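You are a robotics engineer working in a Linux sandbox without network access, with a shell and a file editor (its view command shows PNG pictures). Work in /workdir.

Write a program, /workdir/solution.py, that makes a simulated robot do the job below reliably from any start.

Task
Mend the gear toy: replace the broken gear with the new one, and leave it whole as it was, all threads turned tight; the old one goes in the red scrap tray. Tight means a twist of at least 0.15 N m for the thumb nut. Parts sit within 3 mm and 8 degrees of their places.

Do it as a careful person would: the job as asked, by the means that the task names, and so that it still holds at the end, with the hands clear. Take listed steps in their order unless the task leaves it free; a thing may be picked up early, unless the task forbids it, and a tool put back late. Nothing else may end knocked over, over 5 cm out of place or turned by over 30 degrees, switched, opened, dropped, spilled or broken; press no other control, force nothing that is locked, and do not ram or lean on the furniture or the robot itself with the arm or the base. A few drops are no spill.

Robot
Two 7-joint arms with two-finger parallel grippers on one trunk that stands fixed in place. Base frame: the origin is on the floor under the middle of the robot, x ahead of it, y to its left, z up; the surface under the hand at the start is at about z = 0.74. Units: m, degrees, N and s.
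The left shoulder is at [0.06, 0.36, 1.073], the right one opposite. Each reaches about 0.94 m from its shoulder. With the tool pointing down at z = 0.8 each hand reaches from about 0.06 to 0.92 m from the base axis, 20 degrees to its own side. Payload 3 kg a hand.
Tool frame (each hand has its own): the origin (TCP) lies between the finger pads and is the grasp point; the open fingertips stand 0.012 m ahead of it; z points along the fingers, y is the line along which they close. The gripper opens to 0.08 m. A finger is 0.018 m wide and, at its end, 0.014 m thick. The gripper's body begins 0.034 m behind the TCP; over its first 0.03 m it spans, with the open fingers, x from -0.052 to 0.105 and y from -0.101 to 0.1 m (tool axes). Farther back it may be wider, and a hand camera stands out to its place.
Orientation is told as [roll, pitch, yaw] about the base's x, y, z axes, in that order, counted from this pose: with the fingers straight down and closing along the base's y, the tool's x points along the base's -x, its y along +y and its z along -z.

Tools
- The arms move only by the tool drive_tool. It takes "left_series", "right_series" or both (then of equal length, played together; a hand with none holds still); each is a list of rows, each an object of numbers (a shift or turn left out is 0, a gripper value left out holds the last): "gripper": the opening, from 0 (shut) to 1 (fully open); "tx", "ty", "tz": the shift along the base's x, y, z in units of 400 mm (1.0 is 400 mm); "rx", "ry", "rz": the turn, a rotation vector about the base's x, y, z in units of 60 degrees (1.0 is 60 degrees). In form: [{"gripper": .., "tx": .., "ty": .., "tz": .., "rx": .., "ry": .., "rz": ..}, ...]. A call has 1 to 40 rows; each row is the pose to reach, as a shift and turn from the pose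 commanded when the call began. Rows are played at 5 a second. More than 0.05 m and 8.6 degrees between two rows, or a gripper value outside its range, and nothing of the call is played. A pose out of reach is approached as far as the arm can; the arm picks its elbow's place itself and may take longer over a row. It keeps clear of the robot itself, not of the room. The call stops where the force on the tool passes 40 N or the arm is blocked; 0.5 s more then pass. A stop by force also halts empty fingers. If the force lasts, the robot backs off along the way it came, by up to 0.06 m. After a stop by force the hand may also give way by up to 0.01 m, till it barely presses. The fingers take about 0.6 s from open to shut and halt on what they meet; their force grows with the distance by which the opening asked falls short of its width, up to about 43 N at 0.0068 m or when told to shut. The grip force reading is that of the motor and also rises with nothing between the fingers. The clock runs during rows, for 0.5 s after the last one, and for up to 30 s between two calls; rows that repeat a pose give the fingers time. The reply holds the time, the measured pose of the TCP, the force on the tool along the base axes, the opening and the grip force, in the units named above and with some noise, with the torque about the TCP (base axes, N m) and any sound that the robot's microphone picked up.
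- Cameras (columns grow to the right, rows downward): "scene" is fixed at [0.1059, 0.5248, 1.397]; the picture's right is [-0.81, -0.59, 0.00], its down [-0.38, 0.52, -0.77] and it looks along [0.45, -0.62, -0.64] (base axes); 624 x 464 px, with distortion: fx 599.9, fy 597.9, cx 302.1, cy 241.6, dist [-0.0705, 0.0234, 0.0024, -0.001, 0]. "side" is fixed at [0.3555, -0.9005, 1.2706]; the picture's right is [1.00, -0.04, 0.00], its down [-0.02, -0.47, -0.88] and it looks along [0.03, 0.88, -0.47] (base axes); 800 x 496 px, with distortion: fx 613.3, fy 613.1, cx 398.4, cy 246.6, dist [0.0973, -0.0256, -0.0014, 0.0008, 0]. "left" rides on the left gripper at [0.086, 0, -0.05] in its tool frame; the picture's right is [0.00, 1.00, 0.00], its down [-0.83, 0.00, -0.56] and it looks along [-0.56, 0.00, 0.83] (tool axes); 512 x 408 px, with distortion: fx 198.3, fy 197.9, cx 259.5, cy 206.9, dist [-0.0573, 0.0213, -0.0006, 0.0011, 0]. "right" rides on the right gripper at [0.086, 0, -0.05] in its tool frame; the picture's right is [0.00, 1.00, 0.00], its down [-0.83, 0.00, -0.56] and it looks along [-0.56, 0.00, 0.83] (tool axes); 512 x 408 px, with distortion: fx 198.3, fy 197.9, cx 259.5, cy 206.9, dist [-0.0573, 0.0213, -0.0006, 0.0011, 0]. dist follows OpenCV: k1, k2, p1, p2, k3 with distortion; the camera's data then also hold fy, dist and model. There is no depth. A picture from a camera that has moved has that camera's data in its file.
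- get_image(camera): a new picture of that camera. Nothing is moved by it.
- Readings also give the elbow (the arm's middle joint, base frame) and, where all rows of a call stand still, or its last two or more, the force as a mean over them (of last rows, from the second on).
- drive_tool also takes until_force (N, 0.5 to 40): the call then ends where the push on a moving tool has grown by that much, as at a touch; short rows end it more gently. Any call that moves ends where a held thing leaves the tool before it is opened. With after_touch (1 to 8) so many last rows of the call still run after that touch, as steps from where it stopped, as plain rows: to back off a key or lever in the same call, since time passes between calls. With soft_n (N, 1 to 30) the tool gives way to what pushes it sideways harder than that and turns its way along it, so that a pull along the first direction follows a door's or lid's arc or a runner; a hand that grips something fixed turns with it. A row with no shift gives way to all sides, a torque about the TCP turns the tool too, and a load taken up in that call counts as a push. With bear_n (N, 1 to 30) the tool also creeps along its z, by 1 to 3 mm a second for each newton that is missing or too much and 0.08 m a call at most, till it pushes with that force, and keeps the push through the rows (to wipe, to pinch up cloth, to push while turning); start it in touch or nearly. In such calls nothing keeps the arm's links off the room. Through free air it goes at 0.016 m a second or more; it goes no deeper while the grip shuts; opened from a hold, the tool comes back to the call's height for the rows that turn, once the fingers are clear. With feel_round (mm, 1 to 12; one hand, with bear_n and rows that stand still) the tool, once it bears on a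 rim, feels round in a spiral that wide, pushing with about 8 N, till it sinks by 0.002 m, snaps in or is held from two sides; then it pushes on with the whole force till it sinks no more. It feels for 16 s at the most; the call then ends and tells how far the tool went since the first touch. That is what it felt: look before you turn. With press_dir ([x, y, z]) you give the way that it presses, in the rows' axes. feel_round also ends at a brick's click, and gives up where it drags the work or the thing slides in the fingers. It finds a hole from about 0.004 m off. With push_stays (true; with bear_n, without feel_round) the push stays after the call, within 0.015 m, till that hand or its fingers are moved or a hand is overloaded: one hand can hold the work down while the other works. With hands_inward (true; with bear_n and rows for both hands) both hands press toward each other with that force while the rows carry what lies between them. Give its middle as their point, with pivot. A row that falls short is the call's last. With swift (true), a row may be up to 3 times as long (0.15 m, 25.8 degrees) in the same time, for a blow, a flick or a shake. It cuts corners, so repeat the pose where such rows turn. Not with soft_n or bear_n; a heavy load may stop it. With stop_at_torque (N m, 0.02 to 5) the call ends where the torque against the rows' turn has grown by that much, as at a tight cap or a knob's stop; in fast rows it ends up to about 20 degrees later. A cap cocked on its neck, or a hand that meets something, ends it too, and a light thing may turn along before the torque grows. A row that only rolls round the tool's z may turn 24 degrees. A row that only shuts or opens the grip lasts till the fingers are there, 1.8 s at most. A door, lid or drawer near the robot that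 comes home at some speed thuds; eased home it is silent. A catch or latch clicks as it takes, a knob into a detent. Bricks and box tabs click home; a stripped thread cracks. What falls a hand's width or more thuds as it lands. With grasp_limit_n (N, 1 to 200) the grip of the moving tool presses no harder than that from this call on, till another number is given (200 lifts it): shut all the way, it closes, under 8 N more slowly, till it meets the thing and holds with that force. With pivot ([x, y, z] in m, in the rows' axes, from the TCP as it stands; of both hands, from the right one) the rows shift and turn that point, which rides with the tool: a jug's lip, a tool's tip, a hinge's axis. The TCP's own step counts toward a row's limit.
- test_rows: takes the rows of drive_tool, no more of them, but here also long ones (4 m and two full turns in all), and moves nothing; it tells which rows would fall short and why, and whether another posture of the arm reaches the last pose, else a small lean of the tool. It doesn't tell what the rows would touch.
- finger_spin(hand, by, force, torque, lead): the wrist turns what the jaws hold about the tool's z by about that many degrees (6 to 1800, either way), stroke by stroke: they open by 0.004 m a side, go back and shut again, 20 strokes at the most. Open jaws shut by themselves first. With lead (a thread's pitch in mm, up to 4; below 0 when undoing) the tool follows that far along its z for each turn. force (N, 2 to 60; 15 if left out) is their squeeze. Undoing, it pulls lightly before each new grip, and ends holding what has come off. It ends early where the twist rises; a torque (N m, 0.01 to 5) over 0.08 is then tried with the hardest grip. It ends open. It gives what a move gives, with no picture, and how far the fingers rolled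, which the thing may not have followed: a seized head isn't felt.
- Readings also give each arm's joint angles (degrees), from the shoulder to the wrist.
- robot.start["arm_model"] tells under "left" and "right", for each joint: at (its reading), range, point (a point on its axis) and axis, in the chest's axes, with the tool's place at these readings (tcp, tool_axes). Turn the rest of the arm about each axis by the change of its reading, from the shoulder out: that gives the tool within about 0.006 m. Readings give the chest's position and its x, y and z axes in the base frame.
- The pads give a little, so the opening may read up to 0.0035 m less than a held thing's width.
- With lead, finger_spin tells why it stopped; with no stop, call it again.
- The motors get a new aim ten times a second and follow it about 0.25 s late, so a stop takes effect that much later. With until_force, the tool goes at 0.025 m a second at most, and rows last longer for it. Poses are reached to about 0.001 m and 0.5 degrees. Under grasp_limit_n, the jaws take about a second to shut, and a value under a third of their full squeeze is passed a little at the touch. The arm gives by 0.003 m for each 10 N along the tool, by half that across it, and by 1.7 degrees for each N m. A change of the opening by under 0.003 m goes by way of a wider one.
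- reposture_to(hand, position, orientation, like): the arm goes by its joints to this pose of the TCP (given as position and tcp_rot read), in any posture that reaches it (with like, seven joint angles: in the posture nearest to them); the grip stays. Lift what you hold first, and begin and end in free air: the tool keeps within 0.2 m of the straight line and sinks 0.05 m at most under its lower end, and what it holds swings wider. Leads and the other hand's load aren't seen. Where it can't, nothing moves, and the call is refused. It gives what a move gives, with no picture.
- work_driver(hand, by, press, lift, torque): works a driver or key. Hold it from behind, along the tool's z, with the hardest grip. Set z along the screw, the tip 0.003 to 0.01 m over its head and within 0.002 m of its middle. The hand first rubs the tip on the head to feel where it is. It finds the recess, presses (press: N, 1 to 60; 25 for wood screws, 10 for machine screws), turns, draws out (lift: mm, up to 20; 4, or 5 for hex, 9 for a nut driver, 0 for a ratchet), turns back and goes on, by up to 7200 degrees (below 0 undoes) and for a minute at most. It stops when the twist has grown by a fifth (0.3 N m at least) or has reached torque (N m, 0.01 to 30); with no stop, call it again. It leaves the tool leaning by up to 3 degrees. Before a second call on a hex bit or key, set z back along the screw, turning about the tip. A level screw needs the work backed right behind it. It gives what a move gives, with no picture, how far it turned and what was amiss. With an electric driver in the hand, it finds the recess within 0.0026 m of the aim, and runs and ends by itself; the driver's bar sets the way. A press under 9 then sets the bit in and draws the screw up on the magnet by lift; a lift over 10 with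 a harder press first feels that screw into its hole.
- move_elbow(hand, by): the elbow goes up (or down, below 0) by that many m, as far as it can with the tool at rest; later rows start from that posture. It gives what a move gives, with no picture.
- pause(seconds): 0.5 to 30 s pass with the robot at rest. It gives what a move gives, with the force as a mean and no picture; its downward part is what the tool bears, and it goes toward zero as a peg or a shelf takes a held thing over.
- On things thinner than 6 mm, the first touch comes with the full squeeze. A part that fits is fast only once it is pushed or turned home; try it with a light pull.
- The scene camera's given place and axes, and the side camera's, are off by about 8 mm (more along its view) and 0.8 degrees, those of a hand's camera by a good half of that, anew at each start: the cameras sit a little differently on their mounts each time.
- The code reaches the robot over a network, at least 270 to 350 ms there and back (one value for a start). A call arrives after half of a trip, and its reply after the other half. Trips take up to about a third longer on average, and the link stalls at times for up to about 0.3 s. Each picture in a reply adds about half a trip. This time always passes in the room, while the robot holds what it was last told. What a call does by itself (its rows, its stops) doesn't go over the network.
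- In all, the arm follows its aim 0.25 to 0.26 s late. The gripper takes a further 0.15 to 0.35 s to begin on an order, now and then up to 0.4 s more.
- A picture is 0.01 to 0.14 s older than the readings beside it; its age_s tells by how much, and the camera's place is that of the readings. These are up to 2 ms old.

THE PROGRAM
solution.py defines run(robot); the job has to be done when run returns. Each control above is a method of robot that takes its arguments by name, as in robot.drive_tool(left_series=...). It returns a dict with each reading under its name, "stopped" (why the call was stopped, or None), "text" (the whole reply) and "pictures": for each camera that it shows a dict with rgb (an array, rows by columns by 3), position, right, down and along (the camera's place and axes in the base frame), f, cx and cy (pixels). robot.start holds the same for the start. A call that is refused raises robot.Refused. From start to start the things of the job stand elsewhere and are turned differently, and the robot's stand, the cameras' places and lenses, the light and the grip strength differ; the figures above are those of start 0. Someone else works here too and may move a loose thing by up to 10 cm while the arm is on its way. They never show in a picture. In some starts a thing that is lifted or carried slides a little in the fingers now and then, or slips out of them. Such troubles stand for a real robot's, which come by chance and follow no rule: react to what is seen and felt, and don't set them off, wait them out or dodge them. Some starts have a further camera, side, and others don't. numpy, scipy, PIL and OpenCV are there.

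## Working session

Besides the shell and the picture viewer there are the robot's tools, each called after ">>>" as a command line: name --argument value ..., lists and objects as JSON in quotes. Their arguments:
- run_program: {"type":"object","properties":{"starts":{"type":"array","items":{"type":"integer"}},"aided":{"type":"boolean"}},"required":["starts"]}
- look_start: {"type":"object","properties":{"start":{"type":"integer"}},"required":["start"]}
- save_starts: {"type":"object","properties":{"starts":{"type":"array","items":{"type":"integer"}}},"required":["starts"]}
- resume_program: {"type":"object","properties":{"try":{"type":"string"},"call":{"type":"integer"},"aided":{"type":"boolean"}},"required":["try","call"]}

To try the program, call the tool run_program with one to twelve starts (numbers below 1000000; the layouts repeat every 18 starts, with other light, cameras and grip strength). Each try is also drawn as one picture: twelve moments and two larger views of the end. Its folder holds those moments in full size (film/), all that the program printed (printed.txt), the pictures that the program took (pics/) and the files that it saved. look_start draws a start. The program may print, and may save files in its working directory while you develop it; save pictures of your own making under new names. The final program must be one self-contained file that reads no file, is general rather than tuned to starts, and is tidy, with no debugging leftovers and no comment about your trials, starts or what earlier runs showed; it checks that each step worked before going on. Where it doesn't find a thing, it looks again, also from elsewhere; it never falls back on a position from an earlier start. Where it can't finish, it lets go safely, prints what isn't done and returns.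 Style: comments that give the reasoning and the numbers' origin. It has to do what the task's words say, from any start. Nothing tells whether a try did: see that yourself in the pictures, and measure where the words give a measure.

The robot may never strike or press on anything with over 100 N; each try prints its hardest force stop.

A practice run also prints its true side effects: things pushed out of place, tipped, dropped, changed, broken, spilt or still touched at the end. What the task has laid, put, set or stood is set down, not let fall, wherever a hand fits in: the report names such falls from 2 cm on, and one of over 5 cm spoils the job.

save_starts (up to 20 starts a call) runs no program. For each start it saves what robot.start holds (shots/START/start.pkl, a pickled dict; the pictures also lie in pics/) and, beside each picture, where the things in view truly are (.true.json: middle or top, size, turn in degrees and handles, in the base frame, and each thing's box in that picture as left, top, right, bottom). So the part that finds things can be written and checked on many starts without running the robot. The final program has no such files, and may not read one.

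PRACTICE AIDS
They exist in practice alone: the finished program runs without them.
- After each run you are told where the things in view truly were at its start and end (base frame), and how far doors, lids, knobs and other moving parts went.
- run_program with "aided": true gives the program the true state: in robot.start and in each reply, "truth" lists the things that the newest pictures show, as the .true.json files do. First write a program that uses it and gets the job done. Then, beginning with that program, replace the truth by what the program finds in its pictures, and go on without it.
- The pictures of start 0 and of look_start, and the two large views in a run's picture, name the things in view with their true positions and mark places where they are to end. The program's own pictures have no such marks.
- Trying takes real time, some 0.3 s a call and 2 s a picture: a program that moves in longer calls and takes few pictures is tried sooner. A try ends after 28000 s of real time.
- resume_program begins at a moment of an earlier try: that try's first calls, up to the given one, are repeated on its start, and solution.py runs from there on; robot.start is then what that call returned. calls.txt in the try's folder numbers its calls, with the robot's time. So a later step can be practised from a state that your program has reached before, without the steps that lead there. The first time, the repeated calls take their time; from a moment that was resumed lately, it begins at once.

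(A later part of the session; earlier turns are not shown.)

```bash
cd /workdir; cat dev/vv.py; cat dev/build.py; cat dev/harness.py; cat dev/s.sh dev/around.sh dev/ed.py
```

```text
# load all sources and the views of a run
import glob,pickle,json,os,time
for _f in sorted(glob.glob('/workdir/dev/src/p*.py')): exec(open(_f).read())
_vt=open('/workdir/dev/vt.py').read()
exec(_vt[_vt.index('def overlay'):])
def recs(run,start):
    out=[]
    with open(f'/workdir/runs/{run:03d}_start{start}/views.pkl','rb') as f:
        while True:
            try: out.append(pickle.load(f))
            except EOFError: return out
def views(run,start,which=None):
    out=[]
    for i,r in enumerate(recs(run,start)):
        if which is not None and i not in which: out.append(None); continue
        v=View(dict(r['pic'],rgb=cv2.imdecode(r['jpg'],1)),r['offset'],r['mount'],r['opening'],r.get('cast'))
        v.truth=r['truth']; v.belief=r['belief']; v.side=r['side']; v.name=f"{run}/{start}/{i}{r['side'][0]}"; out.append(v)
    return out
def bgr(v,gain=1): 
    im=np.clip(v.rgb[...,::-1]*gain,0,255).astype(np.uint8).copy(); cv2.putText(im,v.name,(4,14),0,0.5,(0,255,255),1); return im
class Dummy:
    def __init__(s,run,start): s.start=pickle.load(open(f'/workdir/runs/{run:03d}_start{start}/start.pkl','rb'))
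def job_at(run,start,step=None):
    j=Job(Dummy(run,start))
    if step is not None:
        h=open('/workdir/dev/harness.py').read(); exec(h[h.index('def _all(j)'):],globals())
        _restore(j,pickle.load(open(f'/workdir/runs/{run:03d}_start{start}/state{step:02d}.pkl','rb'))[1])
    return j
def believe(j,v):
    """set the job's things as they were believed when the view was taken"""
    pool=[j.toy,j.tray]+j.parts; used=[]
    for h in j.hands:
        if h.side==v.side:
            j.hands[0].readings[h.side+'_position']=place(v.tool); j.hands[0].readings[h.side+'_tcp_rot']=Rotation.from_matrix((v.tool@FINGERS_DOWN)[:3,:3]).as_euler('xyz',degrees=True)
    for (n,i),(T,c) in v.belief.items():
        t=next(t for t in pool if t.name==n and t not in used); used.append(t)
        t.put(T,{'toy':j.toy,'scrap tray':j.tray,'left':j.hands[0],'right':j.hands[1],None:None}[c])
    return j
def true(v,name): return [t for t in v.truth if t['name']==name]
def true_toy(v):
    a,b=[np.array(t['centre']) for t in true(v,'thumb nut')]; t=true(v,'gear toy base')[0]
    y=np.degrees(np.arctan2(*(b-a)[1::-1])); y=t['yaw']+wrap(y-t['yaw'],180)
    c=(a+b+np.array(t['centre']))/3
    return level((c[0],c[1],MAT),(y+t['yaw'])/2)
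exec(_vt[_vt.index('def offset_of'):_vt.index('ST15=')])
def true_toy(v):
    """least squares over all parts that sit in the toy"""
    t=true(v,'gear toy base')
    if not t or t[0]['tilt']>0: return None
    t=t[0]; c=np.array(t['centre'][:2]); d=np.array([np.cos(np.radians(t['yaw'])),np.sin(np.radians(t['yaw']))]); U=[0];P=[c]
    for n,us in (('crank gear',[-.042]),('flower gear',[.042]),('thumb nut',[-.084,.084]),('new gear',[0]),('gear cover',[0])):
        for x in true(v,n):
            for u in us:
                if np.linalg.norm(np.array(x['centre'][:2])-c-u*d)<0.0015 and x['centre'][2]<0.803 and (n!='gear cover'): U.append(u);P.append(x['centre'][:2])
    U=np.array(U);P=np.array(P); y=t['yaw']
    if np.ptp(U)>0.1:
        k=np.polyfit(U,P,1)[0]; y=(y+y+wrap(np.degrees(np.arctan2(k[1],k[0]))-y))/2
    d=np.array([np.cos(np.radians(y)),np.sin(np.radians(y))])
    return level((*(P-np.outer(U,d)).mean(0),MAT),y)
RUNS=[(37,15),(37,11),(38,15)]+[(39,s) for s in (0,1,2,3,5,6,9,10)]
def stepviews(run,s):
    """pic index -> (step, text lines after it)"""
    import re
    out={};step=None;i=None
    for l in open(f'/workdir/runs/{run:03d}_start{s}/log.txt'):
        if l.startswith('=='): step=int(l.split()[1])
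        m=re.match(r'#\d+ pic(\d+)',l)
        if m: i=int(m[1]); out[i]=[step,'']
        elif l.startswith('   ') and i is not None: out[i][1]+=l
    return out
"""build.py final | build.py dev [STOP] [RESUME state file]"""
import glob,sys
src=''.join(open(f).read() for f in sorted(glob.glob('/workdir/dev/src/p*.py')))
if sys.argv[1]=='dev':
    src+=open('/workdir/dev/harness.py').read()
    src+='STOP = %d\nRESUME = %r\n'%(int(sys.argv[2]) if len(sys.argv)>2 else 99, sys.argv[3] if len(sys.argv)>3 else None)
    if len(sys.argv)>4: src+=open(sys.argv[4]).read()
open('/workdir/solution.py','w').write(src); compile(src,'s','exec'); print(src.count('\n'),'lines')


# ======================= development harness (not in the final file) =======================
import resource, pickle, time, os, traceback
_LOG = open('log.txt', 'w'); _REC = []; _N = [0]; _TR = [None]; _JOB = [None]
def log(*a): _LOG.write(' '.join(str(x) for x in a) + '\n'); _LOG.flush()
def _p(T): return '(%.1f %.1f %.1f y%.1f t%.1f)' % (*(place(T) * 1000), heading(T), tilt(T))
_NAMES = {'toy': 'gear toy base', 'scrap tray': 'red scrap tray', 'cover': 'gear cover'}
def _truth(name, near):
    c = [t for t in (_TR[0] or []) if t['name'] == _NAMES.get(name, name) and 'centre' in t]
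    if not c: return ''
    t = min(c, key=lambda t: np.linalg.norm(np.array(t['centre'][:2]) - near[:2]))
    return 'TRUE %s y%s t%s z%s' % (t['centre'][:2], t['yaw'], t['tilt'], t['foot_top_z'])
class _Robot:
    def __init__(s, r): s.r = r; s.start = r.start; s.Refused = r.Refused
    def __getattr__(s, name):
        def call(**kw):
            rep = getattr(s.r, name)(**kw); _N[0] += 1
            if name == 'get_image':
                _TR[0] = rep.get('truth'); log('#%d pic%d %s' % (_N[0], len(_REC), kw['camera']))
            elif name == 'reposture_to': log('#%d' % _N[0], 'reposture', kw['hand'], rep[kw['hand'] + '_position'])
            elif name == 'drive_tool':
                n = 'left' if 'left_series' in kw else 'right'; rows = kw[n + '_series']
                o = {k: v for k, v in kw.items() if 'series' not in k and k != 'press_dir'}
                extra = [l[:230] for l in rep['text'].split('\n') if l and not l.startswith(('stops so far', 'left_', 'right_', 'chest', 'clock', 'left joints', 'right joints'))]
                log('#%d %.0fs %s x%d' % (_N[0], rep['clock'], n[0], len(rows)), rep[n + '_position'], rep[n + '_tcp_rot'], 'w', rep[n + '_grip_width'], 'F', rep.get(n + '_mean force', rep[n + '_force']), 'Tz', rep[n + '_ft_torque'][2],
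                    'j', [round(rep[n + '_joint angles'][k]) for k in (0, 1, 2, 3, 6)] + [round(rep[n + '_elbow'][2] * 100)], o or '', extra or '')
            return rep
        return call
_look = Hand.look
def _look2(s):
    pic = s.robot.get_image(camera=s.side)['pictures'][s.side]; v = View(pic, s.offset, s.mount, s.width, s.cast); v.index = len(_REC)
    rec = dict(pic={k: x for k, x in pic.items() if k != 'rgb'}, jpg=cv2.imencode('.png', np.asarray(pic['rgb']))[1], offset=s.offset, mount=s.mount, opening=s.width, cast=s.cast, side=s.side, truth=_TR[0], call=_N[0],
               belief={(t.name, i): (t.pose, getattr(t.carrier, 'name', getattr(t.carrier, 'side', None))) for i, t in enumerate(_JOB[0].things())})
    _REC.append(1)
    with open('views.pkl', 'ab') as f: pickle.dump(rec, f)
    return v
Hand.look = _look2
_fit = fit; _LAST = [None]
def fit(*a, **k):
    r = _fit(*a, **k); _LAST[0] = r; return r
def _wrap(cls, name, after):
    f = getattr(cls, name)
    def g(s, *a, **k):
        pre = after(s, a, None, None); r = f(s, *a, **k); after(s, a, r, pre if pre is not None else 0); return r
    setattr(cls, name, g)
def _m(s, a, r, pre):
    t = a[1]
    if pre is None: _SH.clear(); return t.pose
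    d = inverse(pre) @ t.pose
    log('   measure', t.name, r, ' '.join('%.2f' % x for x in _SH), _p(t.pose), 'change', _p(d), _truth(t.name, place(t.pose)))
_SH = []; _settle = settle
def settle(*a):
    r = _settle(*a); _SH.append(r[0]); return r
_wrap(Bench, 'measure', _m); _wrap(Bench, 'refine', _m)
def _h(s, a, r, pre):
    t = s.held_by(a[0])
    if pre is None: _SH.clear(); return t.local
    log('   hold', t.name, 'share %.2f' % max(_SH), 'in tool', np.round(place(t.local) * 1000, 1), 'was', np.round(place(pre) * 1000, 1), 'turned', np.round(turn_between(pre, t.local), 1), _p(t.pose), _truth(t.name, place(t.pose)))
_wrap(Bench, 'check_hold', _h)
def _r(s, a, r, pre):
    if pre is not None: log('   recognise', a[1].name, r, _p(a[1].pose) + _truth(a[1].name, place(a[1].pose)) if r else '')
_wrap(Bench, 'recognise', _r)
def _c(s, a, r, pre):
    if pre is not None:
        k = inverse(NOMINAL_MOUNT) @ a[0].mount
        log('   mount', np.round(np.r_[place(k) / MM, turn_between(np.eye(4), k)], 2), _p(s.toy.pose), _truth('toy', place(s.toy.pose)))
_wrap(Bench, 'calibrate', _c)
def _l(s, a, r, pre):
    if pre is None: _SH.clear(); return 1
    log('   lie', a[1].name, ' '.join('%.2f' % x for x in _SH[-7:]), '-> %.2f' % r[0], _p(r[1]), 'near', _p(a[2]), _truth(a[1].name, place(a[2])))
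_wrap(Bench, 'lie_of', _l)
def _g(s, a, r, pre):
    if pre is not None: log('   grip', a[0].name, r[0].side, 'lean part %.0f world %.0f h %.0f w %.0f resid %.0f' % (tool_lean(r[1]), tool_lean(a[0].pose @ r[1]), 1000 * carried(r[1], (0, 0, PAD))[2], a[0].width * 1000, tilt(a[0].stance(r[1]))), 'awk %.1f' % s.awkwardness(r[0], a[0].pose @ r[1], a[0].opening, s.obstacles(but=a[0])))
_wrap(Bench, 'best_grip', _g)
_print = print
def print(*a): log('!!', *a); _print(*a)
def run(robot):
    R = _Robot(robot); first = 0
    global RESUME
    if 'arm_model' in robot.start and robot.start['clock'] < 0.1: RESUME = None
    if RESUME:
        RESUME = min(RESUME.split(','), key=lambda f: abs(pickle.load(open(f, 'rb'))[1]['readings']['clock'] - robot.start.get('clock', 0)))
        log('resume', RESUME, robot.start.get('clock'), list(robot.start))
        first, job, N = pickle.load(open(RESUME, 'rb')); _N[0] = N
        pickle.dump(pickle.load(open(os.path.join(os.path.dirname(RESUME), 'start.pkl'), 'rb')), open('start.pkl', 'wb'))
        R.start = pickle.load(open(os.path.join(os.path.dirname(RESUME), 'start.pkl'), 'rb'))
    else:
        pickle.dump({k: v for k, v in robot.start.items()}, open('start.pkl', 'wb'))
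    fresh = Job(R); _JOB[0] = fresh
    if RESUME: _restore(fresh, job)
    job = fresh; steps = job.steps(); t0 = time.time()
    try:
        for index, (name, *step) in enumerate(steps):
            if index < first: continue
            if index >= STOP: break
            if 'HOOK' in globals() and HOOK(job, index): break
            log('==', index, name, 'call', _N[0], 'real %.0f cpu %.0f' % (time.time() - t0, time.process_time()))
            pickle.dump((index, _state(job), _N[0]), open('state%02d.pkl' % index, 'wb'))
            try: job.attempt(*step)
            except Trouble as e:
                print('GAVE UP at', index, name, e); return
        print('DONE', job.hands[0].readings['clock'], 'real %.0f cpu %.0f mem %d' % (time.time() - t0, time.process_time(), resource.getrusage(0).ru_maxrss / 1000))
    except Exception:
        print(traceback.format_exc()[-900:])
def _all(j): return [j.toy, j.tray] + j.parts
def _state(j):
    every = _all(j) + j.hands
    return dict(things=[({k: v for k, v in vars(t).items() if k not in ('carrier', 'shape', 'skin')}, every.index(t.carrier) if t.carrier else None) for t in _all(j)],
                mounts=[h.mount for h in j.hands], casts=[h.cast for h in j.hands], readings={k: v for k, v in j.hands[0].readings.items() if k not in ('pictures', 'arm_model')}, table=j.table and vars(j.table))
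def _restore(j, st):
    every = _all(j) + j.hands
    for t, (d, c) in zip(_all(j), st['things']):
        t.local = d['local']; t.carrier = None if c is None else every[c]
        if 'seat' in d: t.seat = d['seat']
    for h, m in zip(j.hands, st['mounts']): h.mount = m
    for h, c in zip(j.hands, st.get('casts', [None, None])): h.cast = c
    j.hands[0].readings.update(st['readings'])
    if st['table']:
        j.table = Table.__new__(Table); vars(j.table).update(st['table']); j.table.heights = np.where(distances_to(j.table.mat) < 0.004, MAT, TABLE)
        j.table.front = CELLS[j.table.mat > 0, 0].min()
        if 'inner' in st['table']: j.table.free = st['table']['inner']; j.table.area = j.table.area > 0
#!/bin/bash
# s.sh RUN START FROM TO
python3 /workdir/dev/show.py $1 $2 $3 $4 ${5:-200} | sed 's/ j \[[^]]*\]//; s/ *$//; s/the right hand was stopped in //; s/the left hand was stopped in //; s/; the commanded pose.*//'
#!/bin/bash
# around.sh RUN START N_BEFORE N_AFTER [nth]: log lines round the nth "!!"
python3 /workdir/dev/show.py $1 $2 0 9999 ${6:-175} | sed 's/ j \[[^]]*\]//; s/ *$//; s/the right hand was stopped in //; s/the left hand was stopped in //; s/; the commanded pose.*//' | awk -v b=$3 -v a=$4 -v n=${5:-1} '{L[NR]=$0} /^!!/{c++; if(c==n)p=NR} END{for(i=p-b;i<=p+a;i++)print L[i]}'

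def sub(p,old,new,n=1):
    p='/workdir/dev/src/'+p if '/' not in p else p
    s=open(p).read(); assert s.count(old)>=1,(p,old); open(p,'w').write(s.replace(old,new) if n==0 else s.replace(old,new,n))
def between(p,a,b,new):
    p='/workdir/dev/src/'+p if '/' not in p else p
    s=open(p).read(); i=s.index(a); k=s.index(b,i) if b else len(s); open(p,'w').write(s[:i]+new+s[k:])
G,S,V,H,R,B,J='p1_geometry.py','p2_shapes.py','p3_vision.py','p4_hand.py','p5_room.py','p6_bench.py','p7_job.py'
```

```bash
cd /workdir; cat dev/src/p7_job.py
```

```text
# ---------------------------------------------------------------------------
# The job. Each step goes on from wherever its part is, so it can be tried again.
# ---------------------------------------------------------------------------

TRIES = 8
PITCH = 1 * MM  # of the M6 studs
THREAD = 6 * MM  # a nut has six turns to run from the thread's start to the cover
NEARLY_DOWN = 1.5 * MM  # by count of turns or by eye, a nut's height is known to about 1 mm
STROKE = 2 * Hand.WRIST_ROOM
NUT_OPENING = 0.033  # wider fingers would catch on the cover's ribs as the wrist turns back


class Job(Bench):
    def steps(self):
        """What there is to do, in the order of the leaflet: first backwards, then forwards."""
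        steps = [("find the things", self.survey)]
        steps += [(f"pull off the {part.name}", self.pull_off, part)
                  for part in (self.flower, self.crank)]
        steps += [("unscrew a thumb nut", self.unscrew, nut) for nut in self.nuts[::-1]]
        steps += [("lift off the cover", self.uncover),
                  ("put the broken gear in the tray", self.scrap),
                  ("fit the new gear", self.fit_gear),
                  ("put the cover back", self.fit_cover)]
        steps += [("screw a thumb nut tight", self.screw_on, nut) for nut in self.nuts]
        steps += [(f"push the {part.name} home", self.push_on, part)
                  for part in (self.crank, self.flower)]
        return steps + [("look the toy over", self.look_over)]

    def attempt(self, step, *arguments):
        """Do a step; after a trouble, lift the hands, look for what is missing and try again."""
        for tries in range(1, TRIES + 1):
            try:
                if tries > 1:
                    self.clear_hands()
                self.unwind()
                while self.lost:
                    self.find(self.lost[0])
                    del self.lost[0]
                return step(*arguments)
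            except Trouble as trouble:
                if tries == TRIES:
                    raise
                print(f"Trying again: {trouble}.")
                if isinstance(trouble, Missing) and trouble.thing not in self.lost:
                    self.lost.append(trouble.thing)

    def let_go(self):
        """Set down what the hands hold and move them clear."""
        self.clear_hands()
        for part in self.parts:
            if isinstance(part.carrier, Hand):
                self.park(part)
        self.withdraw()

    # Taking the toy apart

    def pulling(self, part):
        """For pulling off the crank or flower: the puller, and in the toy's frame both tools.

        Their catches hold more than the toy weighs, so the other hand presses on the other
        shaft, 84 mm away. The hands only fit side by side when they lean apart.
        """
        end = np.sign(part.seat[0, 3])
        puller = self.hands[int(end * self.toy.pose[1, 0] < 0)]
        # The leaning fingertips bear on the crank's hub, or on the cover astride the bare shaft.
        # On the hub there is room to lean away from the robot too, which parts the forearms.
        if part is self.flower:
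            spot = shift(-end * 0.042, 0, 0.092) @ turn(x=-20 * np.sign(self.toy.pose[0, 1]))
        else:
            spot = shift(-end * 0.042, 0, 0.060)
        for lean in (32, 30, 28, 26):
            press = spot @ tool_pose((0, 0, 0), 90 - 90 * end, lean)
            if np.isfinite(self.other(puller).strain(self.toy.pose @ press)):
                break
        yaw = 0 if part is self.crank else 180 - heading(part.seat)
        grip = part.seat @ part.grip_pose(yaw, 50 - lean)
        if part is self.flower:
            grip = raised(grip, 2.5 * MM)  # the leaning pads' corners have to clear the petals
        return puller, grip, press

    def pull_off(self, part):
        if part.carrier is self.toy:
            puller, _, press = self.pulling(part)
            holder = self.other(puller)
            opening = 0 if part is self.flower else 0.015
            self.come_to(holder, self.toy, tool_pose((press[0, 3], 0, 0.14), tool_yaw(press)), 0.08)
            press = self.toy.pose @ press
            self.travel(holder, raised(press, 0.04), opening)
            holder.approach(raised(press, 0.005))
            if not holder.push_down(0.011, 3):
                raise Missing(self.toy)
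            holder.bear([row()] * 5, 20, push_stays=True)

            self.travel(puller, raised(self.toy.pose @ self.pulling(part)[1], HOVER), part.opening,
                        beside=True)
            self.refine(puller.look(), self.toy, (2, 2, 0, 0, 0, 1))
            puller.approach(self.toy.pose @ self.pulling(part)[1])
            part.carrier, part.local = puller, self.take(puller, part, 200)
            # The holder's load may stop the pull just as the catch lets go; a light one follows.
            if puller.rise(0.035, 0.005) and puller.rise(0.03, 0.005, until_force=3):
                part.carrier, part.local = self.toy, part.seat
                raise Trouble(f"the {part.name} doesn't come off")
            # The hands part before the holder rises, or they would come too near each other.
            puller.glide(shift(*self.toy.pose[:3, 0] * np.sign(part.seat[0, 3]) * 0.03) @ puller.pose)
            holder.glide(raised(backed(holder.pose, 0.04), 0.03))
        # The flower mustn't stand where the hands go next.
        tools = self.pulling(self.crank)[1:] if part is self.flower else ()
        self.park(part, [carried(self.toy.pose @ tool, hand_skin(36)) for tool in tools])

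    def over_stud(self, nut):
        """Where the TCP turns a nut. It grips a loose one fully, and a seated one by its top."""
        return carried(self.toy.pose @ nut.seat, (0, 0, nut.grip + THREAD))

    def across(self, hand, nut, off):
        """The tool's pose at a nut, closing this many degrees off the toy's width."""
        poses = [tool_pose(self.over_stud(nut), heading(self.toy.pose) + off + flip)
                 for flip in (0, 180)]
        return min(poses, key=lambda pose: abs(hand.wrist(pose)))

    def reach_nut(self, nut):
        """Put a hand round a nut on its stud and see how far up it stands; gives the hand."""
        def cost(hand):
            pose = self.across(hand, nut, -25)
            return hand.strain(pose) + hand.strain(raised(pose, HOVER)) + apart(hand.pose, pose)

        hand = min(self.hands, key=cost)
        hover = raised(self.across(hand, nut, -25), HOVER)
        view = self.come_to(hand, self.toy, inverse(self.toy.pose) @ hover, NUT_OPENING)
        seat = self.toy.pose @ nut.seat
        share, pose = likeliest(settle([view], nut.shape, raised(seat, height), (0.7, 0.7, 3, 0, 0, 0))
                                for height in (0, THREAD / 2, THREAD))
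        if share < SEEN:
            raise Missing(nut)
        height = min(pose[2, 3] - seat[2, 3], THREAD)
        nut.local = raised(nut.seat, height * (height > NEARLY_DOWN))
        hand.approach(self.across(hand, nut, -25))
        return hand

    def wrench(self, hand, nut, angle, enough=np.inf):
        """Turn a seated nut with the hardest grip; tells whether its twist rose to enough.

        The fingers go 5 mm deeper for it, where they keep clear of the cover's ribs only across
        the toy. They also bear down, with about 15 N, or the toy would turn on the mat.
        """
        way = np.sign(angle)
        start = self.across(hand, nut, -way * 25)
        hand.follow(hand.route(start, hand.pose[2, 3], 0), NUT_OPENING)
        hand.approach(raised(start, -0.005))
        self.take(hand, nut, 200)
        hand.drive([row((0, 0, -1.25 * MM * k)) for k in (1, 2, 3, 4)])
        # The torque jitters while the wrist turns, so it is read at rest, as a mean of three.
        twists = [0, 0, 0]
        while len(twists) - 3 < abs(angle) / 4 and np.mean(twists[-3:]) < enough:
            hand.drive([row(swing=(0, 0, way * 4))])
            twists.append(-way * hand.read("ft_torque")[2])
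        hand.drive([row(opening=NUT_OPENING)])
        hand.glide(tool_pose(place(start), tool_yaw(hand.pose)))
        return np.mean(twists[-3:]) >= enough

    def wind_back(self, hand, nut, way):
        """Open and turn the wrist to where a stroke begins; way is 1 to undo and -1 to do up."""
        point = self.over_stud(nut)
        start = tool_pose(point, hand.yaw_at(point, -way * hand.sign * Hand.WRIST_ROOM))
        angle = hand.sign * (hand.wrist(start) - hand.wrist(hand.pose))
        count = int(abs(angle) / Hand.ROLL) + 1
        step = (0, 0, point[2] - hand.pose[2, 3])
        if hand.drive([row(opening=NUT_OPENING), row(step)]
                      + [row(step, (0, 0, angle * (k + 1) / count)) for k in range(count)]):
            raise Trouble("a finger caught on the toy")
        if apart(hand.pose, start) > 1.2 * MM:
            hand.approach(start)

    def stroke(self, hand, nut, way, **options):
        """Turn a nut as far as the wrist goes; gives why the turn was stopped, or None.

        The grip is too light to drag the toy round, and the hand follows the thread.
        """
        def height_after(angle):
            return np.clip(self.gap(nut) + way * PITCH * angle / 360, 0, THREAD)

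        self.wind_back(hand, nut, way)
        before = hand.wrist(hand.pose)
        rows = [row((0, 0, height_after(angle) - self.gap(nut)), (0, 0, way * angle))
                for angle in [*np.linspace(0, STROKE, 13)[1:], STROKE]]
        stopped = hand.drive([row(opening=0)] + rows, grasp_limit_n=12, **options)
        if abs(hand.width - nut.width) > 0.003:
            raise Trouble("the thumb nut isn't between the fingers")
        nut.local = raised(nut.seat, height_after(abs(hand.wrist(hand.pose) - before)))
        return stopped

    def run_off(self, nut):
        """Loosen a nut, turn it off its thread and lift it."""
        hand = self.reach_nut(nut)
        if self.gap(nut) < NEARLY_DOWN:
            self.wrench(hand, nut, 48)
        for _ in range(12):
            self.stroke(hand, nut, 1)
            if self.gap(nut) > THREAD - 0.1 * MM:
                # A light pull tells whether it is off the thread.
                rest = hand.pose
                local = inverse(rest) @ nut.pose
                if not hand.rise(0.012, 0.002, until_force=2):
                    nut.carrier, nut.local = hand, shift(y=-local[1, 3]) @ local
                    return
                hand.glide(rest)
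        raise Trouble("the thumb nut doesn't come off")

    def unscrew(self, nut):
        if nut.carrier is self.toy:
            self.run_off(nut)
        self.park(nut)

    def uncover(self):
        cover = self.cover
        if cover.carrier is self.toy:
            # It is too long to turn far, so the grip has to suit a place on the mat.
            cost, *choice = cheapest(
                (hand.strain(cover.pose @ grip) + self.effort(hand, hand.pose, cover.pose @ grip)
                 + self.parking(hand, cover, grip)[0], hand, grip)
                for hand in self.hands for grip in map(cover.grip_pose, cover.grip_turns)
                if np.isfinite(hand.strain(cover.pose @ grip)))
            if np.isinf(cost):
                raise Trouble("the cover can't be taken to a free place")
            self.lift(choice[0], cover, choice[1])
        self.park(cover)

    def scrap(self):
        gear = self.old_gear
        inside = inverse(self.tray.pose) @ gear.pose
        if not isinstance(gear.carrier, Hand) and (np.abs(place(inside)) < [0.04, 0.03, 0.02]).all():
            gear.put(gear.pose, self.tray)
            return
        hand, target = self.pick_up_for(gear, [self.tray.pose @ level((0, 0, 0.004), angle)
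                                               for angle in range(0, 360, 30)])
        inside = inverse(self.tray.pose) @ target
        self.come_to(hand, self.tray, raised(inside @ inverse(gear.local), HOVER))
        self.set_down(hand, gear, self.tray.pose @ inside, self.tray)

    # Putting it together

    def bring(self, part, angles=(0,), aside=0):
        """Hold a part over its seat, turned by the easiest of the angles; gives the hand.

        The hand looks at the toy from there, or from this far aside if the part is in the way.
        """
        hand, target = self.pick_up_for(part, [spun(self.toy.pose @ part.seat, angle)
                                               for angle in angles])
        part.seat, grip = inverse(self.toy.pose) @ target, inverse(part.local)
        hovers = [shift(y=side * aside) @ raised(part.seat @ grip, part.entry + 0.025)
                  for side in (-1, 1)]
        obstacles = self.obstacles()
        hover = min(hovers, key=lambda pose: self.effort(hand, hand.pose, self.toy.pose @ pose)
                    + self.awkwardness(hand, self.toy.pose @ pose, part.opening, obstacles))
        return hand, self.come_to(hand, self.toy, hover)

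    def gap(self, part):
        """How far a held part is above its seat."""
        return part.pose[2, 3] - (self.toy.pose @ part.seat)[2, 3]

    def lower_on(self, hand, part, force, rest=0):
        """Lower a part on its shafts until it is rest above its seat; feel round if it jams."""
        goal = self.toy.pose @ part.seat @ inverse(part.local)
        hand.glide(raised(goal, part.entry + 0.02))
        hand.approach(raised(goal, part.entry + 0.004))
        hand.push_down(self.gap(part) - rest + 0.004, force)
        # A hole drops on from about 1 mm off; a part that misses stands at least 4 mm too high.
        for radius in (1.5 * MM, 2.7 * MM):
            if self.gap(part) < rest + 2.5 * MM:
                return
            if part is self.new_gear and self.gap(part) < 0.008:
                # It is on its pin, but tooth stands on tooth.
                hand.bear([row(swing=(0, 0, angle))
                           for angle in (2, 4, 6, 8, 4, 0, -2, -4, -6, -8, -4, 0)], 5)
            else:
                hand.circle(radius)
            hand.push_down(max(self.gap(part) - rest, 0) + 0.004, force)
        # A part that won't lift off again is on, and has only slid in the fingers.
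        if self.gap(part) >= rest + 2.5 * MM and not hand.rise(
                part.entry + 0.01 - self.gap(part), 0.003, until_force=3):
            self.park(part)
            raise Trouble(f"the {part.name} didn't go on")

    def leave(self, hand, part):
        """Let go of a seated part, and see where the toy is after that."""
        part.carrier, part.local = self.toy, part.seat
        hand.open(part.opening)
        hand.rise(HOVER)
        view = hand.look()
        self.measure(view, self.toy)
        return view

    def fit_gear(self):
        gear = self.new_gear
        if gear.carrier is self.toy:
            return  # a closer look has shown that it is in its place after all
        hand, view = self.bring(gear, np.arange(16) * 22.5)
        # Teeth mesh when 16 times its turn and 12 times a neighbour's add up to half a tooth.
        for small in self.small_gears:
            self.refine(view, small, (0.5, 0.5, 0, 0, 0, 10))
        phase = np.angle(sum(np.exp(1j * np.radians(180 - 12 * heading(small.local)))
                             for small in self.small_gears), deg=True) / 16
        gear.seat = spun(gear.seat, wrap(phase - heading(gear.seat), 22.5))
        self.lower_on(hand, gear, 6)
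        if not self.refine(self.leave(hand, gear), gear, (0.5, 0.5, 0, 0, 0, 10)):
            raise Missing(gear)
        # If it has turned its neighbours, the crank and the flower go on turned with them.
        turned = -16 / 12 * wrap(heading(gear.local) - heading(gear.seat))
        for part in (self.crank, self.flower):
            part.seat = spun(part.seat, turned)

    def fit_cover(self):
        hand, _ = self.bring(self.cover, aside=0.08)
        self.lower_on(hand, self.cover, 5)
        self.leave(hand, self.cover)

    def screw_on(self, nut):
        if nut.carrier is self.toy:
            hand = self.reach_nut(nut)  # an earlier attempt has left it somewhere on its thread
        else:
            hand, _ = self.bring(nut, range(0, 360, 30))
            self.lower_on(hand, nut, 3, THREAD)
            nut.carrier, nut.local = self.toy, raised(nut.seat, THREAD)
        for _ in range(13):
            # Running free, the nut takes about 0.01 N m.
            if self.stroke(hand, nut, -1, stop_at_torque=0.07) and self.gap(nut) < NEARLY_DOWN:
                hand.open(NUT_OPENING)
                # 0.15 N m is asked for; the fingers slip over the lobes from about 0.3.
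                if any(self.wrench(hand, nut, -72, twist) for twist in (0.26, 0.23, 0.2)):
                    nut.local = nut.seat
                    hand.rise(HOVER)
                    return
        self.clear_hands()
        self.run_off(nut)  # it hasn't caught the thread well, and has to be set on anew
        raise Trouble("the thumb nut didn't get tight")

    def push_on(self, part):
        """Set the crank or flower lightly on its shaft, push it over its catch and tug at it."""
        if part.carrier is self.toy:
            hand, grip = self.best_grip(part)
            self.reach_for(hand, part, grip, 200)
        else:
            hand, _ = self.bring(part)
            hand.shut(200)
            self.lower_on(hand, part, 4, 0.004)
        part.carrier, part.local = self.toy, part.seat
        # The catch takes at about 10 N and has 1.3 mm of play; 2 N is half the toy's weight.
        for force in (18, 25):
            if hand.push_down(0.025, force) and hand.rise(0.005, 0.001, until_force=2):
                hand.push_down(0.01, 8)
                self.leave(hand, part)
                return
        raise Trouble(f"the {part.name} isn't fast")

    def look_over(self):
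        """See from above that the toy stands whole, and move the hands clear."""
        hand = self.nearest_hand(place(self.toy.pose))
        point = hand.within_reach(carried(self.toy.pose, (0, 0, 0.15)))
        above = tool_pose(point, hand.yaw_at(point, -Hand.WRIST_MIDDLE))
        self.come_to(hand, self.toy, inverse(self.toy.pose) @ above, 0.08)
        self.withdraw()


def run(robot):
    job = Job(robot)
    steps = job.steps()
    for index, (_, *step) in enumerate(steps):
        try:
            job.attempt(*step)
        except Exception as trouble:  # whatever it is, the hands mustn't stay on the toy
            print(f"Giving up: {trouble}. Not done: {'; '.join(step[0] for step in steps[index:])}.")
            try:
                job.let_go()
            except Trouble as further:
                print(f"The hands may not be clear: {further}.")
            return
    print("The toy is mended, and the broken gear is in the scrap tray.")
```

```bash
cd /workdir; cat dev/src/p3_vision.py
```

```text
# ---------------------------------------------------------------------------
# Seeing: a thing is found by its colour, and its outline is then fitted to
# the edges in the picture.
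# ---------------------------------------------------------------------------

# The hand camera in the tool frame, as the task gives it; its columns are right, down, along.
NOMINAL_MOUNT = shift(0.086, 0, -0.05) @ np.array(
    [[0, -0.8268, -0.5625, 0], [1, 0, 0, 0], [0, -0.5625, 0.8268, 0], [0, 0, 0, 1]])

# Hues as (log red/green, log blue/green), which shadows hardly change, and their spread:
# one for both, or one for each. A picture's colour cast is first taken out by the mat's hue.
MAT_HUE = np.array([-0.19, 0.01])
HUES = {"green": (-0.70, -0.55, 0.28), "red": (1.05, -0.05, 0.40), "pink": (0.43, 0.27, 0.24),
        "orange": (0.57, -0.85, 0.22, 0.60), "yellow": (0.22, -1.25, 0.24, 0.38),
        "blue": (-0.70, 0.80, 0.45), "cream": (0.0, -0.13, 0.12), "wood": (0.17, -0.50, 0.17),
        "mat": (*MAT_HUE, 0.075), "clear": (-0.14, 0.078, 0.08, 0.05),
        "black": (-0.10, 0.10, 0.095)}

# Maps of the table from above cover all that the hands can reach on it.
CELL = 2.5 * MM
CELLS = np.dstack(np.meshgrid(np.arange(0.15, 0.95, CELL), np.arange(-0.8, 0.65, CELL),
                              indexing="ij"))


def cells_near(pose, radius):
    return np.linalg.norm(CELLS - place(pose)[:2], axis=2) < radius


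def cells_of(points):
    """The indices of the cells under these points."""
    indices = np.round((points[..., :2] - CELLS[0, 0]) / CELL).astype(int)
    return tuple(np.moveaxis(np.clip(indices, 0, np.array(CELLS.shape[:2]) - 1), -1, 0))


def distances_to(mask):
    return cv2.distanceTransform(np.uint8(mask == 0), cv2.DIST_L2, 5) * CELL


def hues(rgb, blur):
    logs = np.log(cv2.GaussianBlur(rgb, (0, 0), blur) + 4)
    return logs[..., ::2] - logs[..., 1:2]


class View:
    """One picture of a hand camera, with the tool's pose when it was taken."""

    HAND_ROW = 352  # the gripper's body fills the rows from here on

    def __init__(self, picture, offset, mount, opening, cast):
        camera = np.eye(4)
        camera[:3, :3] = np.transpose([picture["right"], picture["down"], picture["along"]])
        camera[:3, :3] = Rotation.from_matrix(camera[:3, :3]).as_matrix()
        camera[:3, 3] = np.asarray(picture["position"]) - offset
        self.tool = camera @ inverse(NOMINAL_MOUNT)
        self.mount = mount
        self.opening = opening
        self.focal = np.array([picture["f"], picture.get("fy", picture["f"])])
        self.centre = np.array([picture["cx"], picture["cy"]])
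        self.dist = np.array(picture.get("dist", np.zeros(5)), float)
        self.raw = np.asarray(picture["rgb"], np.float32)
        self.balance(cast)

    def balance(self, usual):
        """Take out the colour cast: the commonest hue near the mat's is made equal to it.

        Once the camera's usual cast is known, the search keeps near it, as the floor's hue
        is only 0.1 off the mat's.
        """
        centre, width = (np.zeros(2), 0.15) if usual is None else (usual, 0.06)
        near = hues(self.raw, 1.5)[:self.HAND_ROW:3, ::3].reshape(-1, 2) - MAT_HUE - centre
        counts, edges, _ = np.histogram2d(*near.T, bins=40, range=[[-width, width]] * 2)
        counts = cv2.GaussianBlur(counts, (0, 0), 0.25 / width)
        peak = np.array(np.unravel_index(counts.argmax(), counts.shape))
        self.cast = centre + (edges[peak] + width / 40) * (0 < peak.min() and peak.max() < 39)
        self.rgb = self.raw * np.exp(-np.float32([self.cast[0], 0, self.cast[1]]))
        self.maps = {}

    @property
    def camera(self):
        return self.tool @ self.mount

    def pixels(self, points):
        """Where points that are given in the camera's frame show."""
        x, y = (points[:, :2] / np.maximum(points[:, 2:], 0.005)).T
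        k1, k2, p1, p2, k3 = self.dist
        r2 = np.minimum(x * x + y * y, 4)  # the lens formula only holds within the picture
        radial = 1 + r2 * (k1 + r2 * (k2 + r2 * k3))
        bent = np.c_[x * radial + 2 * p1 * x * y + p2 * (r2 + 2 * x * x),
                     y * radial + 2 * p2 * x * y + p1 * (r2 + 2 * y * y)]
        return bent * self.focal + self.centre

    def project(self, points):
        return self.pixels(carried(inverse(self.camera), np.atleast_2d(points)))

    def inside(self, pixels, margin=4):
        return ((pixels >= margin).all(1) & (pixels[:, 0] < self.rgb.shape[1] - margin)
                & (pixels[:, 1] < self.HAND_ROW - margin))

    def likeness(self, colour):
        """For each pixel, from 0 to 1, how much it looks like this colour."""
        if colour not in self.maps:
            red, blue, *spread = HUES[colour]
            # A hue that differs only faintly from its neighbours needs more smoothing.
            away = (hues(self.rgb, 0.6 if spread[0] > 0.1 else 1.2) - [red, blue]) / spread
            self.maps[colour] = np.float32(1 / (1 + (away ** 2).sum(2) ** 2))
        return self.maps[colour]

    def covered(self, solids):
        """The pixels that these solids, given in the base frame, and the hand itself cover."""
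        mask = np.zeros(self.rgb.shape[:2], np.uint8)
        mask[self.HAND_ROW:] = 1
        fingers = [carried(self.tool, solid) for solid in finger_solids(self.opening)]
        for solid in list(solids) + fingers:
            points = carried(inverse(self.camera), solid)
            if points[:, 2].max() > 0.02:
                corners = np.clip(self.pixels(self.rim(points, 4)), -2000, 2000)
                cv2.fillPoly(mask, [np.round(corners).astype(np.int32)], 1)
        return cv2.dilate(mask, np.ones((5, 5), np.uint8)) > 0

    def from_above(self, colour, height, hidden, cells):
        """The likeness to a colour for each cell at this height; nan where it isn't seen."""
        points = np.dstack([cells, np.full(cells.shape[:2], height)]).reshape(-1, 3)
        pixels = np.float32(self.project(points).reshape(cells.shape))
        like = np.where(self.covered(hidden), np.float32("nan"), self.likeness(colour))
        return cv2.remap(like, np.clip(pixels, -9, 999), None, cv2.INTER_LINEAR,
                         borderValue=float("nan"))

    def overlap(self, shape, pose):
        """How many more of the pixels that a shape would cover have its colours than haven't."""
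        to_camera = inverse(self.camera) @ pose
        solids = [(rank, carried(to_camera, solid))
                  for rank, (_, solids) in enumerate(shape, 1) for solid in solids]
        ranks = np.zeros(self.rgb.shape[:2], np.uint8)
        for rank, points in sorted(solids, key=lambda entry: -entry[1][:, 2].mean()):
            corners = np.round(np.clip(self.pixels(points), -2000, 2000) * 16).astype(np.int32)
            cv2.fillConvexPoly(ranks, cv2.convexHull(corners), rank, shift=4)
        return sum(float((self.likeness(colour)[ranks == rank] - 0.35).sum())
                   for rank, (colour, _) in enumerate(shape, 1))

    def rim(self, points, spacing):
        """Points along the outline of one convex solid; all in the camera's frame."""
        if points[:, 2].min() < 0.005:
            points = np.c_[points[:, :2], np.maximum(points[:, 2], 0.005)]
        flat = (points[:, :2] / points[:, 2:] * self.focal).astype(np.float32)
        order = cv2.convexHull(flat, returnPoints=False)[:, 0]
        order = np.append(order, order[0])
        way = np.r_[0, np.cumsum(np.linalg.norm(np.diff(flat[order], axis=0), axis=1))]
        at = np.linspace(0, way[-1], int(np.clip(way[-1] / spacing, 8, 1500)), endpoint=False)
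        # Equal steps in the picture are equal steps of point / depth and of 1 / depth.
        ends = np.c_[points[order, :2], np.ones(len(order))] / points[order, 2:]
        steps = np.transpose([np.interp(at, way, column) for column in ends.T])
        return np.c_[steps[:, :2], np.ones(len(at))] / steps[:, 2:]

    def outline(self, shape, pose, spacing=2.0, behind_fingers=True):
        """Per colour, the shape's visible edge: points in its frame, pixels, outward normals."""
        to_camera = inverse(self.camera) @ pose
        layers = [(colour, [carried(to_camera, solid) for solid in solids])
                  for colour, solids in shape]
        if behind_fingers:
            layers.append((None, [carried(inverse(self.mount), solid)
                                  for solid in finger_solids(self.opening)]))
        height, width = self.rgb.shape[:2]
        ranks = np.zeros((2 * height, 2 * width), np.uint8)
        rims = []
        for rank, (colour, solids) in enumerate(layers, 1):
            for solid in solids:
                if solid[:, 2].max() < 0.02:
                    continue
                points = self.rim(solid, spacing)
                pixels = self.pixels(points)
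                corners = np.round(np.clip(pixels, -2000, 2000) * 32).astype(np.int32)
                cv2.fillPoly(ranks, [corners], rank, shift=4)
                if colour:
                    along = np.roll(pixels, -1, 0) - np.roll(pixels, 1, 0)
                    normals = along[:, ::-1] * [1, -1]
                    normals /= np.linalg.norm(normals, axis=1, keepdims=True) + 1e-9
                    rims.append((rank, np.c_[points, pixels, normals][self.inside(pixels)]))
        edges = []
        for rank, (colour, _) in enumerate(layers, 1):
            rows = [part for owner, part in rims if owner == rank and len(part)]
            if not rows:
                continue
            rows = np.vstack(rows)
            at = [ranks[tuple(np.round(2 * (rows[:, 3:5] + step * rows[:, 5:])).astype(int).T[::-1])]
                  for step in (-1.0, 1.0, 2.5)]
            rows = rows[(at[0] == rank) & (at[1] < rank) & (at[2] < rank)]
            points = carried(inverse(to_camera), rows[:, :3])
            if colour == "green":
                # Seen at a grazing angle the base's sides look grey, so their feet are left out.
                brows = self.pixels(carried(to_camera, np.maximum(points, [-1, -1, 14 * MM])))
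                side = ((rows[:, 3:5] - brows) * rows[:, 5:]).sum(1)
                plain = (side < 0.3) | (side > 5)
                rows, points = rows[plain], points[plain]
            if len(rows):
                edges.append((colour, points, rows[:, 3:5], rows[:, 5:]))
        return edges

    def edge_offsets(self, colour, pixels, normals, reach):
        """How far along each normal the colour really ends, and how clearly (0 to 1)."""
        steps = np.arange(-reach - 4, reach + 4.1, 0.5)
        grid = (pixels[:, None] + steps[:, None] * normals[:, None]).astype(np.float32)
        like, rgb = (cv2.remap(image, grid[..., 0], grid[..., 1], cv2.INTER_LINEAR,
                               borderMode=cv2.BORDER_REPLICATE)
                     for image in (self.likeness(colour), self.rgb))
        if colour == "black":
            # Its unlit sides have no hue to speak of, so each halving of the light counts too.
            like = 0.4 * like - 0.7 * np.log2(rgb.mean(2) + 4)
        middle = np.arange(8, len(steps) - 8)
        drop = sum(like[:, middle - k] - like[:, middle + k] for k in (2, 3, 4)) / 3
        best = np.argmax(drop * (1 - 0.3 * (steps[middle] / reach) ** 2), axis=1)
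        each = np.arange(len(pixels))
        near = rgb[each[:, None], middle[best][:, None] + np.arange(-8, 9)]
        if colour == "black":
            amount = -near.sum(2)
        else:
            # Blur mixes colours linearly. The part of the inner colour that the outer one
            # lacks therefore falls fastest at the true edge, whatever the shadows there.
            inner, outer = near[:, 3:6].mean(1), near[:, 12:15].mean(1) + 1
            outer /= np.linalg.norm(outer, axis=1, keepdims=True)
            own = inner - outer * (inner * outer).sum(1, keepdims=True)
            amount = np.einsum("ijk,ik->ij", near, own)
        slope = amount[:, :-2] - amount[:, 2:]
        slope = slope[:, :-2] + 2 * slope[:, 1:-1] + slope[:, 2:]
        peak = 3 + np.argmax(slope[:, 3:10], axis=1)
        before, top, after = (slope[each, peak + k] for k in (-1, 0, 1))
        fine = np.clip((after - before) / np.maximum(4 * top - 2 * before - 2 * after, 1e-6), -1, 1)
        return steps[middle[best]] + 0.5 * (peak - 6 + fine), np.clip(drop[each, best], 0, 1)


def nudged(pose, change):
    """The pose moved in its own frame by a shift in mm and a turn in degrees."""
    return pose @ shift(*change[:3] * MM) @ turn(*change[3:6])


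ON_SURFACE = (30, 30, 0, 0, 0, 30)  # spread in mm and degrees of a thing that can only slide
MOUNT_SPREAD = (4, 4, 4, 0.5, 0.5, 0.5)  # the task's figures for a hand camera


def fit(views, shape, pose, spread=ON_SURFACE, reaches=(8, 5, 3, 2), calibrate=False):
    """Fit a shape's pose to the edges in the views, looking for them within ever fewer pixels.

    With calibrate, the camera's mount is fitted too, and the finger pads then count as well.
    Gives the pose and the share of the outline that lies on a clear edge.
    """
    spread = np.array(tuple(spread) + (MOUNT_SPREAD if calibrate else (0,) * 6), float)
    free = np.flatnonzero(spread)
    change = np.zeros(12)
    if calibrate:
        known = inverse(NOMINAL_MOUNT) @ views[0].mount
        change[6:] = np.r_[place(known) / MM, turn_between(np.eye(4), known)]
    for reach in reaches:
        found = []
        for view in views:
            edges = [(False, *edge) for edge in view.outline(shape, nudged(pose, change))]
            if calibrate and reach <= 5:
                edges += [(True, *edge) for edge in
                          view.outline(pads(view.opening), view.tool, behind_fingers=False)]
            for own, colour, points, pixels, normals in edges:
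                offsets, clearness = view.edge_offsets(colour, pixels, normals, reach)
                found.append((view, own, points, pixels + offsets[:, None] * normals, normals,
                              clearness))
        if sum(len(edge[2]) for edge in found) < 12:
            return pose, 0.0
        clear = np.clip((np.concatenate([edge[-1] for edge in found]) - 0.1) / 0.25, 0, 1)

        def misses(trial):
            lengths = []
            for view, own, points, seen, normals, _ in found:
                mount = nudged(NOMINAL_MOUNT, trial[6:]) if calibrate else view.mount
                frame = inverse(view.tool @ mount) @ (view.tool if own else nudged(pose, trial))
                lengths.append(((view.pixels(carried(frame, points)) - seen) * normals).sum(1))
            return np.concatenate(lengths)

        miss = misses(change)
        slopes = np.transpose([(misses(change + 0.01 * np.eye(12)[k]) - miss) / 0.01 for k in free])
        step = np.zeros(len(free))
        for width in (0.6, 0.4, 0.3, 0.25, 0.25):
            left = miss + slopes @ step
            weights = clear / (1 + (left / (width * reach)) ** 2) ** 2
            weighted = slopes.T * weights
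            step = -np.linalg.solve(weighted @ slopes + np.diag(spread[free] ** -2.0),
                                    weighted @ miss + change[free] / spread[free] ** 2)
        change[free] += step
        if calibrate:
            for view in views:
                view.mount = nudged(NOMINAL_MOUNT, change[6:])
    # Each of the first two freedoms is judged by the edges that face its way: the long sides
    # of a thing still fit when it has been pushed along them.
    facing = slopes[:, :2] ** 2 / (np.sum(slopes[:, :2] ** 2, axis=1, keepdims=True) + 1e-9)
    good = clear * (np.abs(miss + slopes @ step) < 1.0)
    return nudged(pose, change), float(np.min(good @ facing / (facing.sum(0) + 2)))


def settle(views, shape, pose, spread):
    """Fit until the pose stays, and give (share, pose); a fit that wanders on has found nothing."""
    for _ in range(4):
        last = pose
        pose, share = fit(views, shape, last, spread)
        if alike(last, pose, 2.5 * MM, 4):
            return share, pose
    return 0.0, pose


def from_above(views, colour, height, hidden, cells=CELLS):
    """The mean likeness over the views that see each cell; nan where none does."""
    maps = np.array([view.from_above(colour, height, hidden, cells) for view in views])
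    count = np.isfinite(maps).sum(0)
    return np.where(count > 0, np.nansum(maps, 0) / np.maximum(count, 1), np.nan)


def footprint(solids, size):
    """The cells that the solids cover from above, in a square round the origin."""
    mask = np.zeros((size, size), np.uint8)
    for solid in solids:
        corners = np.round((solid[:, 1::-1] / CELL + size // 2) * 16).astype(np.int32)
        cv2.fillConvexPoly(mask, cv2.convexHull(corners), 1, shift=4)
    return mask


def likely_poses(views, shape, height, period, area, hidden, count=3):
    """Where in an area the colours of a shape that stands level match best, as (match, pose)."""
    posed = moved(shape, shift(z=height))
    size = 2 * int(max(np.hypot(*solid[:, :2].T).max()
                       for _, solids in posed for solid in solids) / CELL) + 11
    window = tuple(slice(max(at.min() - size // 2, 0), at.max() + size // 2)
                   for at in np.nonzero(area))
    cells, area = CELLS[window], area[window]
    maps = [colour and np.float32(np.nan_to_num(
        from_above(views, colour, np.vstack(solids)[:, 2].mean(), hidden, cells), nan=0.1))
        for colour, solids in posed]
    yaws = np.linspace(0, period, int(np.ceil(period / 10)), endpoint=False)
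    scores = np.zeros((len(yaws), *area.shape), np.float32)
    for score, yaw in zip(scores, yaws):
        masks = [footprint(solids, size) for _, solids in moved(posed, turn(z=yaw))]
        total = 0
        for k, like in enumerate(maps):
            inner = masks[k] > sum(masks[k + 1:])
            if like is None or not inner.any():
                continue
            # A colour has to be there within its outline and missing in a band round it.
            band = cv2.dilate(masks[k], np.ones((9, 9), np.uint8)) > masks[k]
            weight = np.sqrt(inner.sum())
            score += weight * cv2.filter2D(like, -1, inner / inner.sum() - band / band.sum())
            total += weight
        score *= area / total
    found = []
    for _ in range(count):
        k, i, j = np.unravel_index(scores.argmax(), scores.shape)
        found.append((float(scores[k, i, j]), level((*cells[i, j], height), yaws[k])))
        similar = np.abs(wrap(yaws - yaws[k], period)) < 25
        scores[similar, max(i - 8, 0):i + 9, max(j - 8, 0):j + 9] = 0
    return found


def tumbled_poses(views, shape, period, near, hidden, count=6):
    """Poses near a point, any way up, where a shape's colours match best in several views."""
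    def overlap(pose):
        return sum(view.overlap(shape, pose @ shift(*-middle)) for view in views)

    hulls = [ConvexHull(solid) for solid in solids_of(shape)]
    middle = np.average([hull.points.mean(0) for hull in hulls], 0, [hull.area for hull in hulls])
    # Its middle is where the lines of sight to the middles of its colour patches meet.
    points = near + np.mgrid[-60:61:3, -60:61:3, -6:100:3].reshape(3, -1).T * MM
    agreement = np.ones(len(points))
    blur = 1200 * np.linalg.norm(np.vstack(solids_of(shape)) - middle, axis=1).mean()  # pixels
    for view in views:
        like = np.max([view.likeness(colour) for colour, _ in shape], axis=0)
        like = cv2.GaussianBlur(like * ~view.covered(hidden), (0, 0), blur)
        pixels = np.clip(view.project(points)[:, ::-1], 0, np.array(like.shape) - 1)
        agreement *= like[tuple(np.round(pixels).astype(int).T)] + 0.02
    poses = [level(points[agreement.argmax()], towards) @ turn(y=angle) @ turn(z=spin)
             for angle in np.arange(0, 181, 22.5)
             for towards in np.linspace(0, 360, int(14 * np.sin(np.radians(angle))) + 1, False)
             for spin in np.arange(0, period or 1, 24)]
    found = []
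    for pose in sorted(poses, key=overlap, reverse=True)[:count]:
        for steps in np.outer((1, 1, 0.5), (5, 5, 5, 12, 12, 12)):
            for change in np.diag(steps):
                pose = max((nudged(pose, way * change) for way in (0, -1, 1)), key=overlap)
        found.append(pose @ shift(*-middle))
    return found
```

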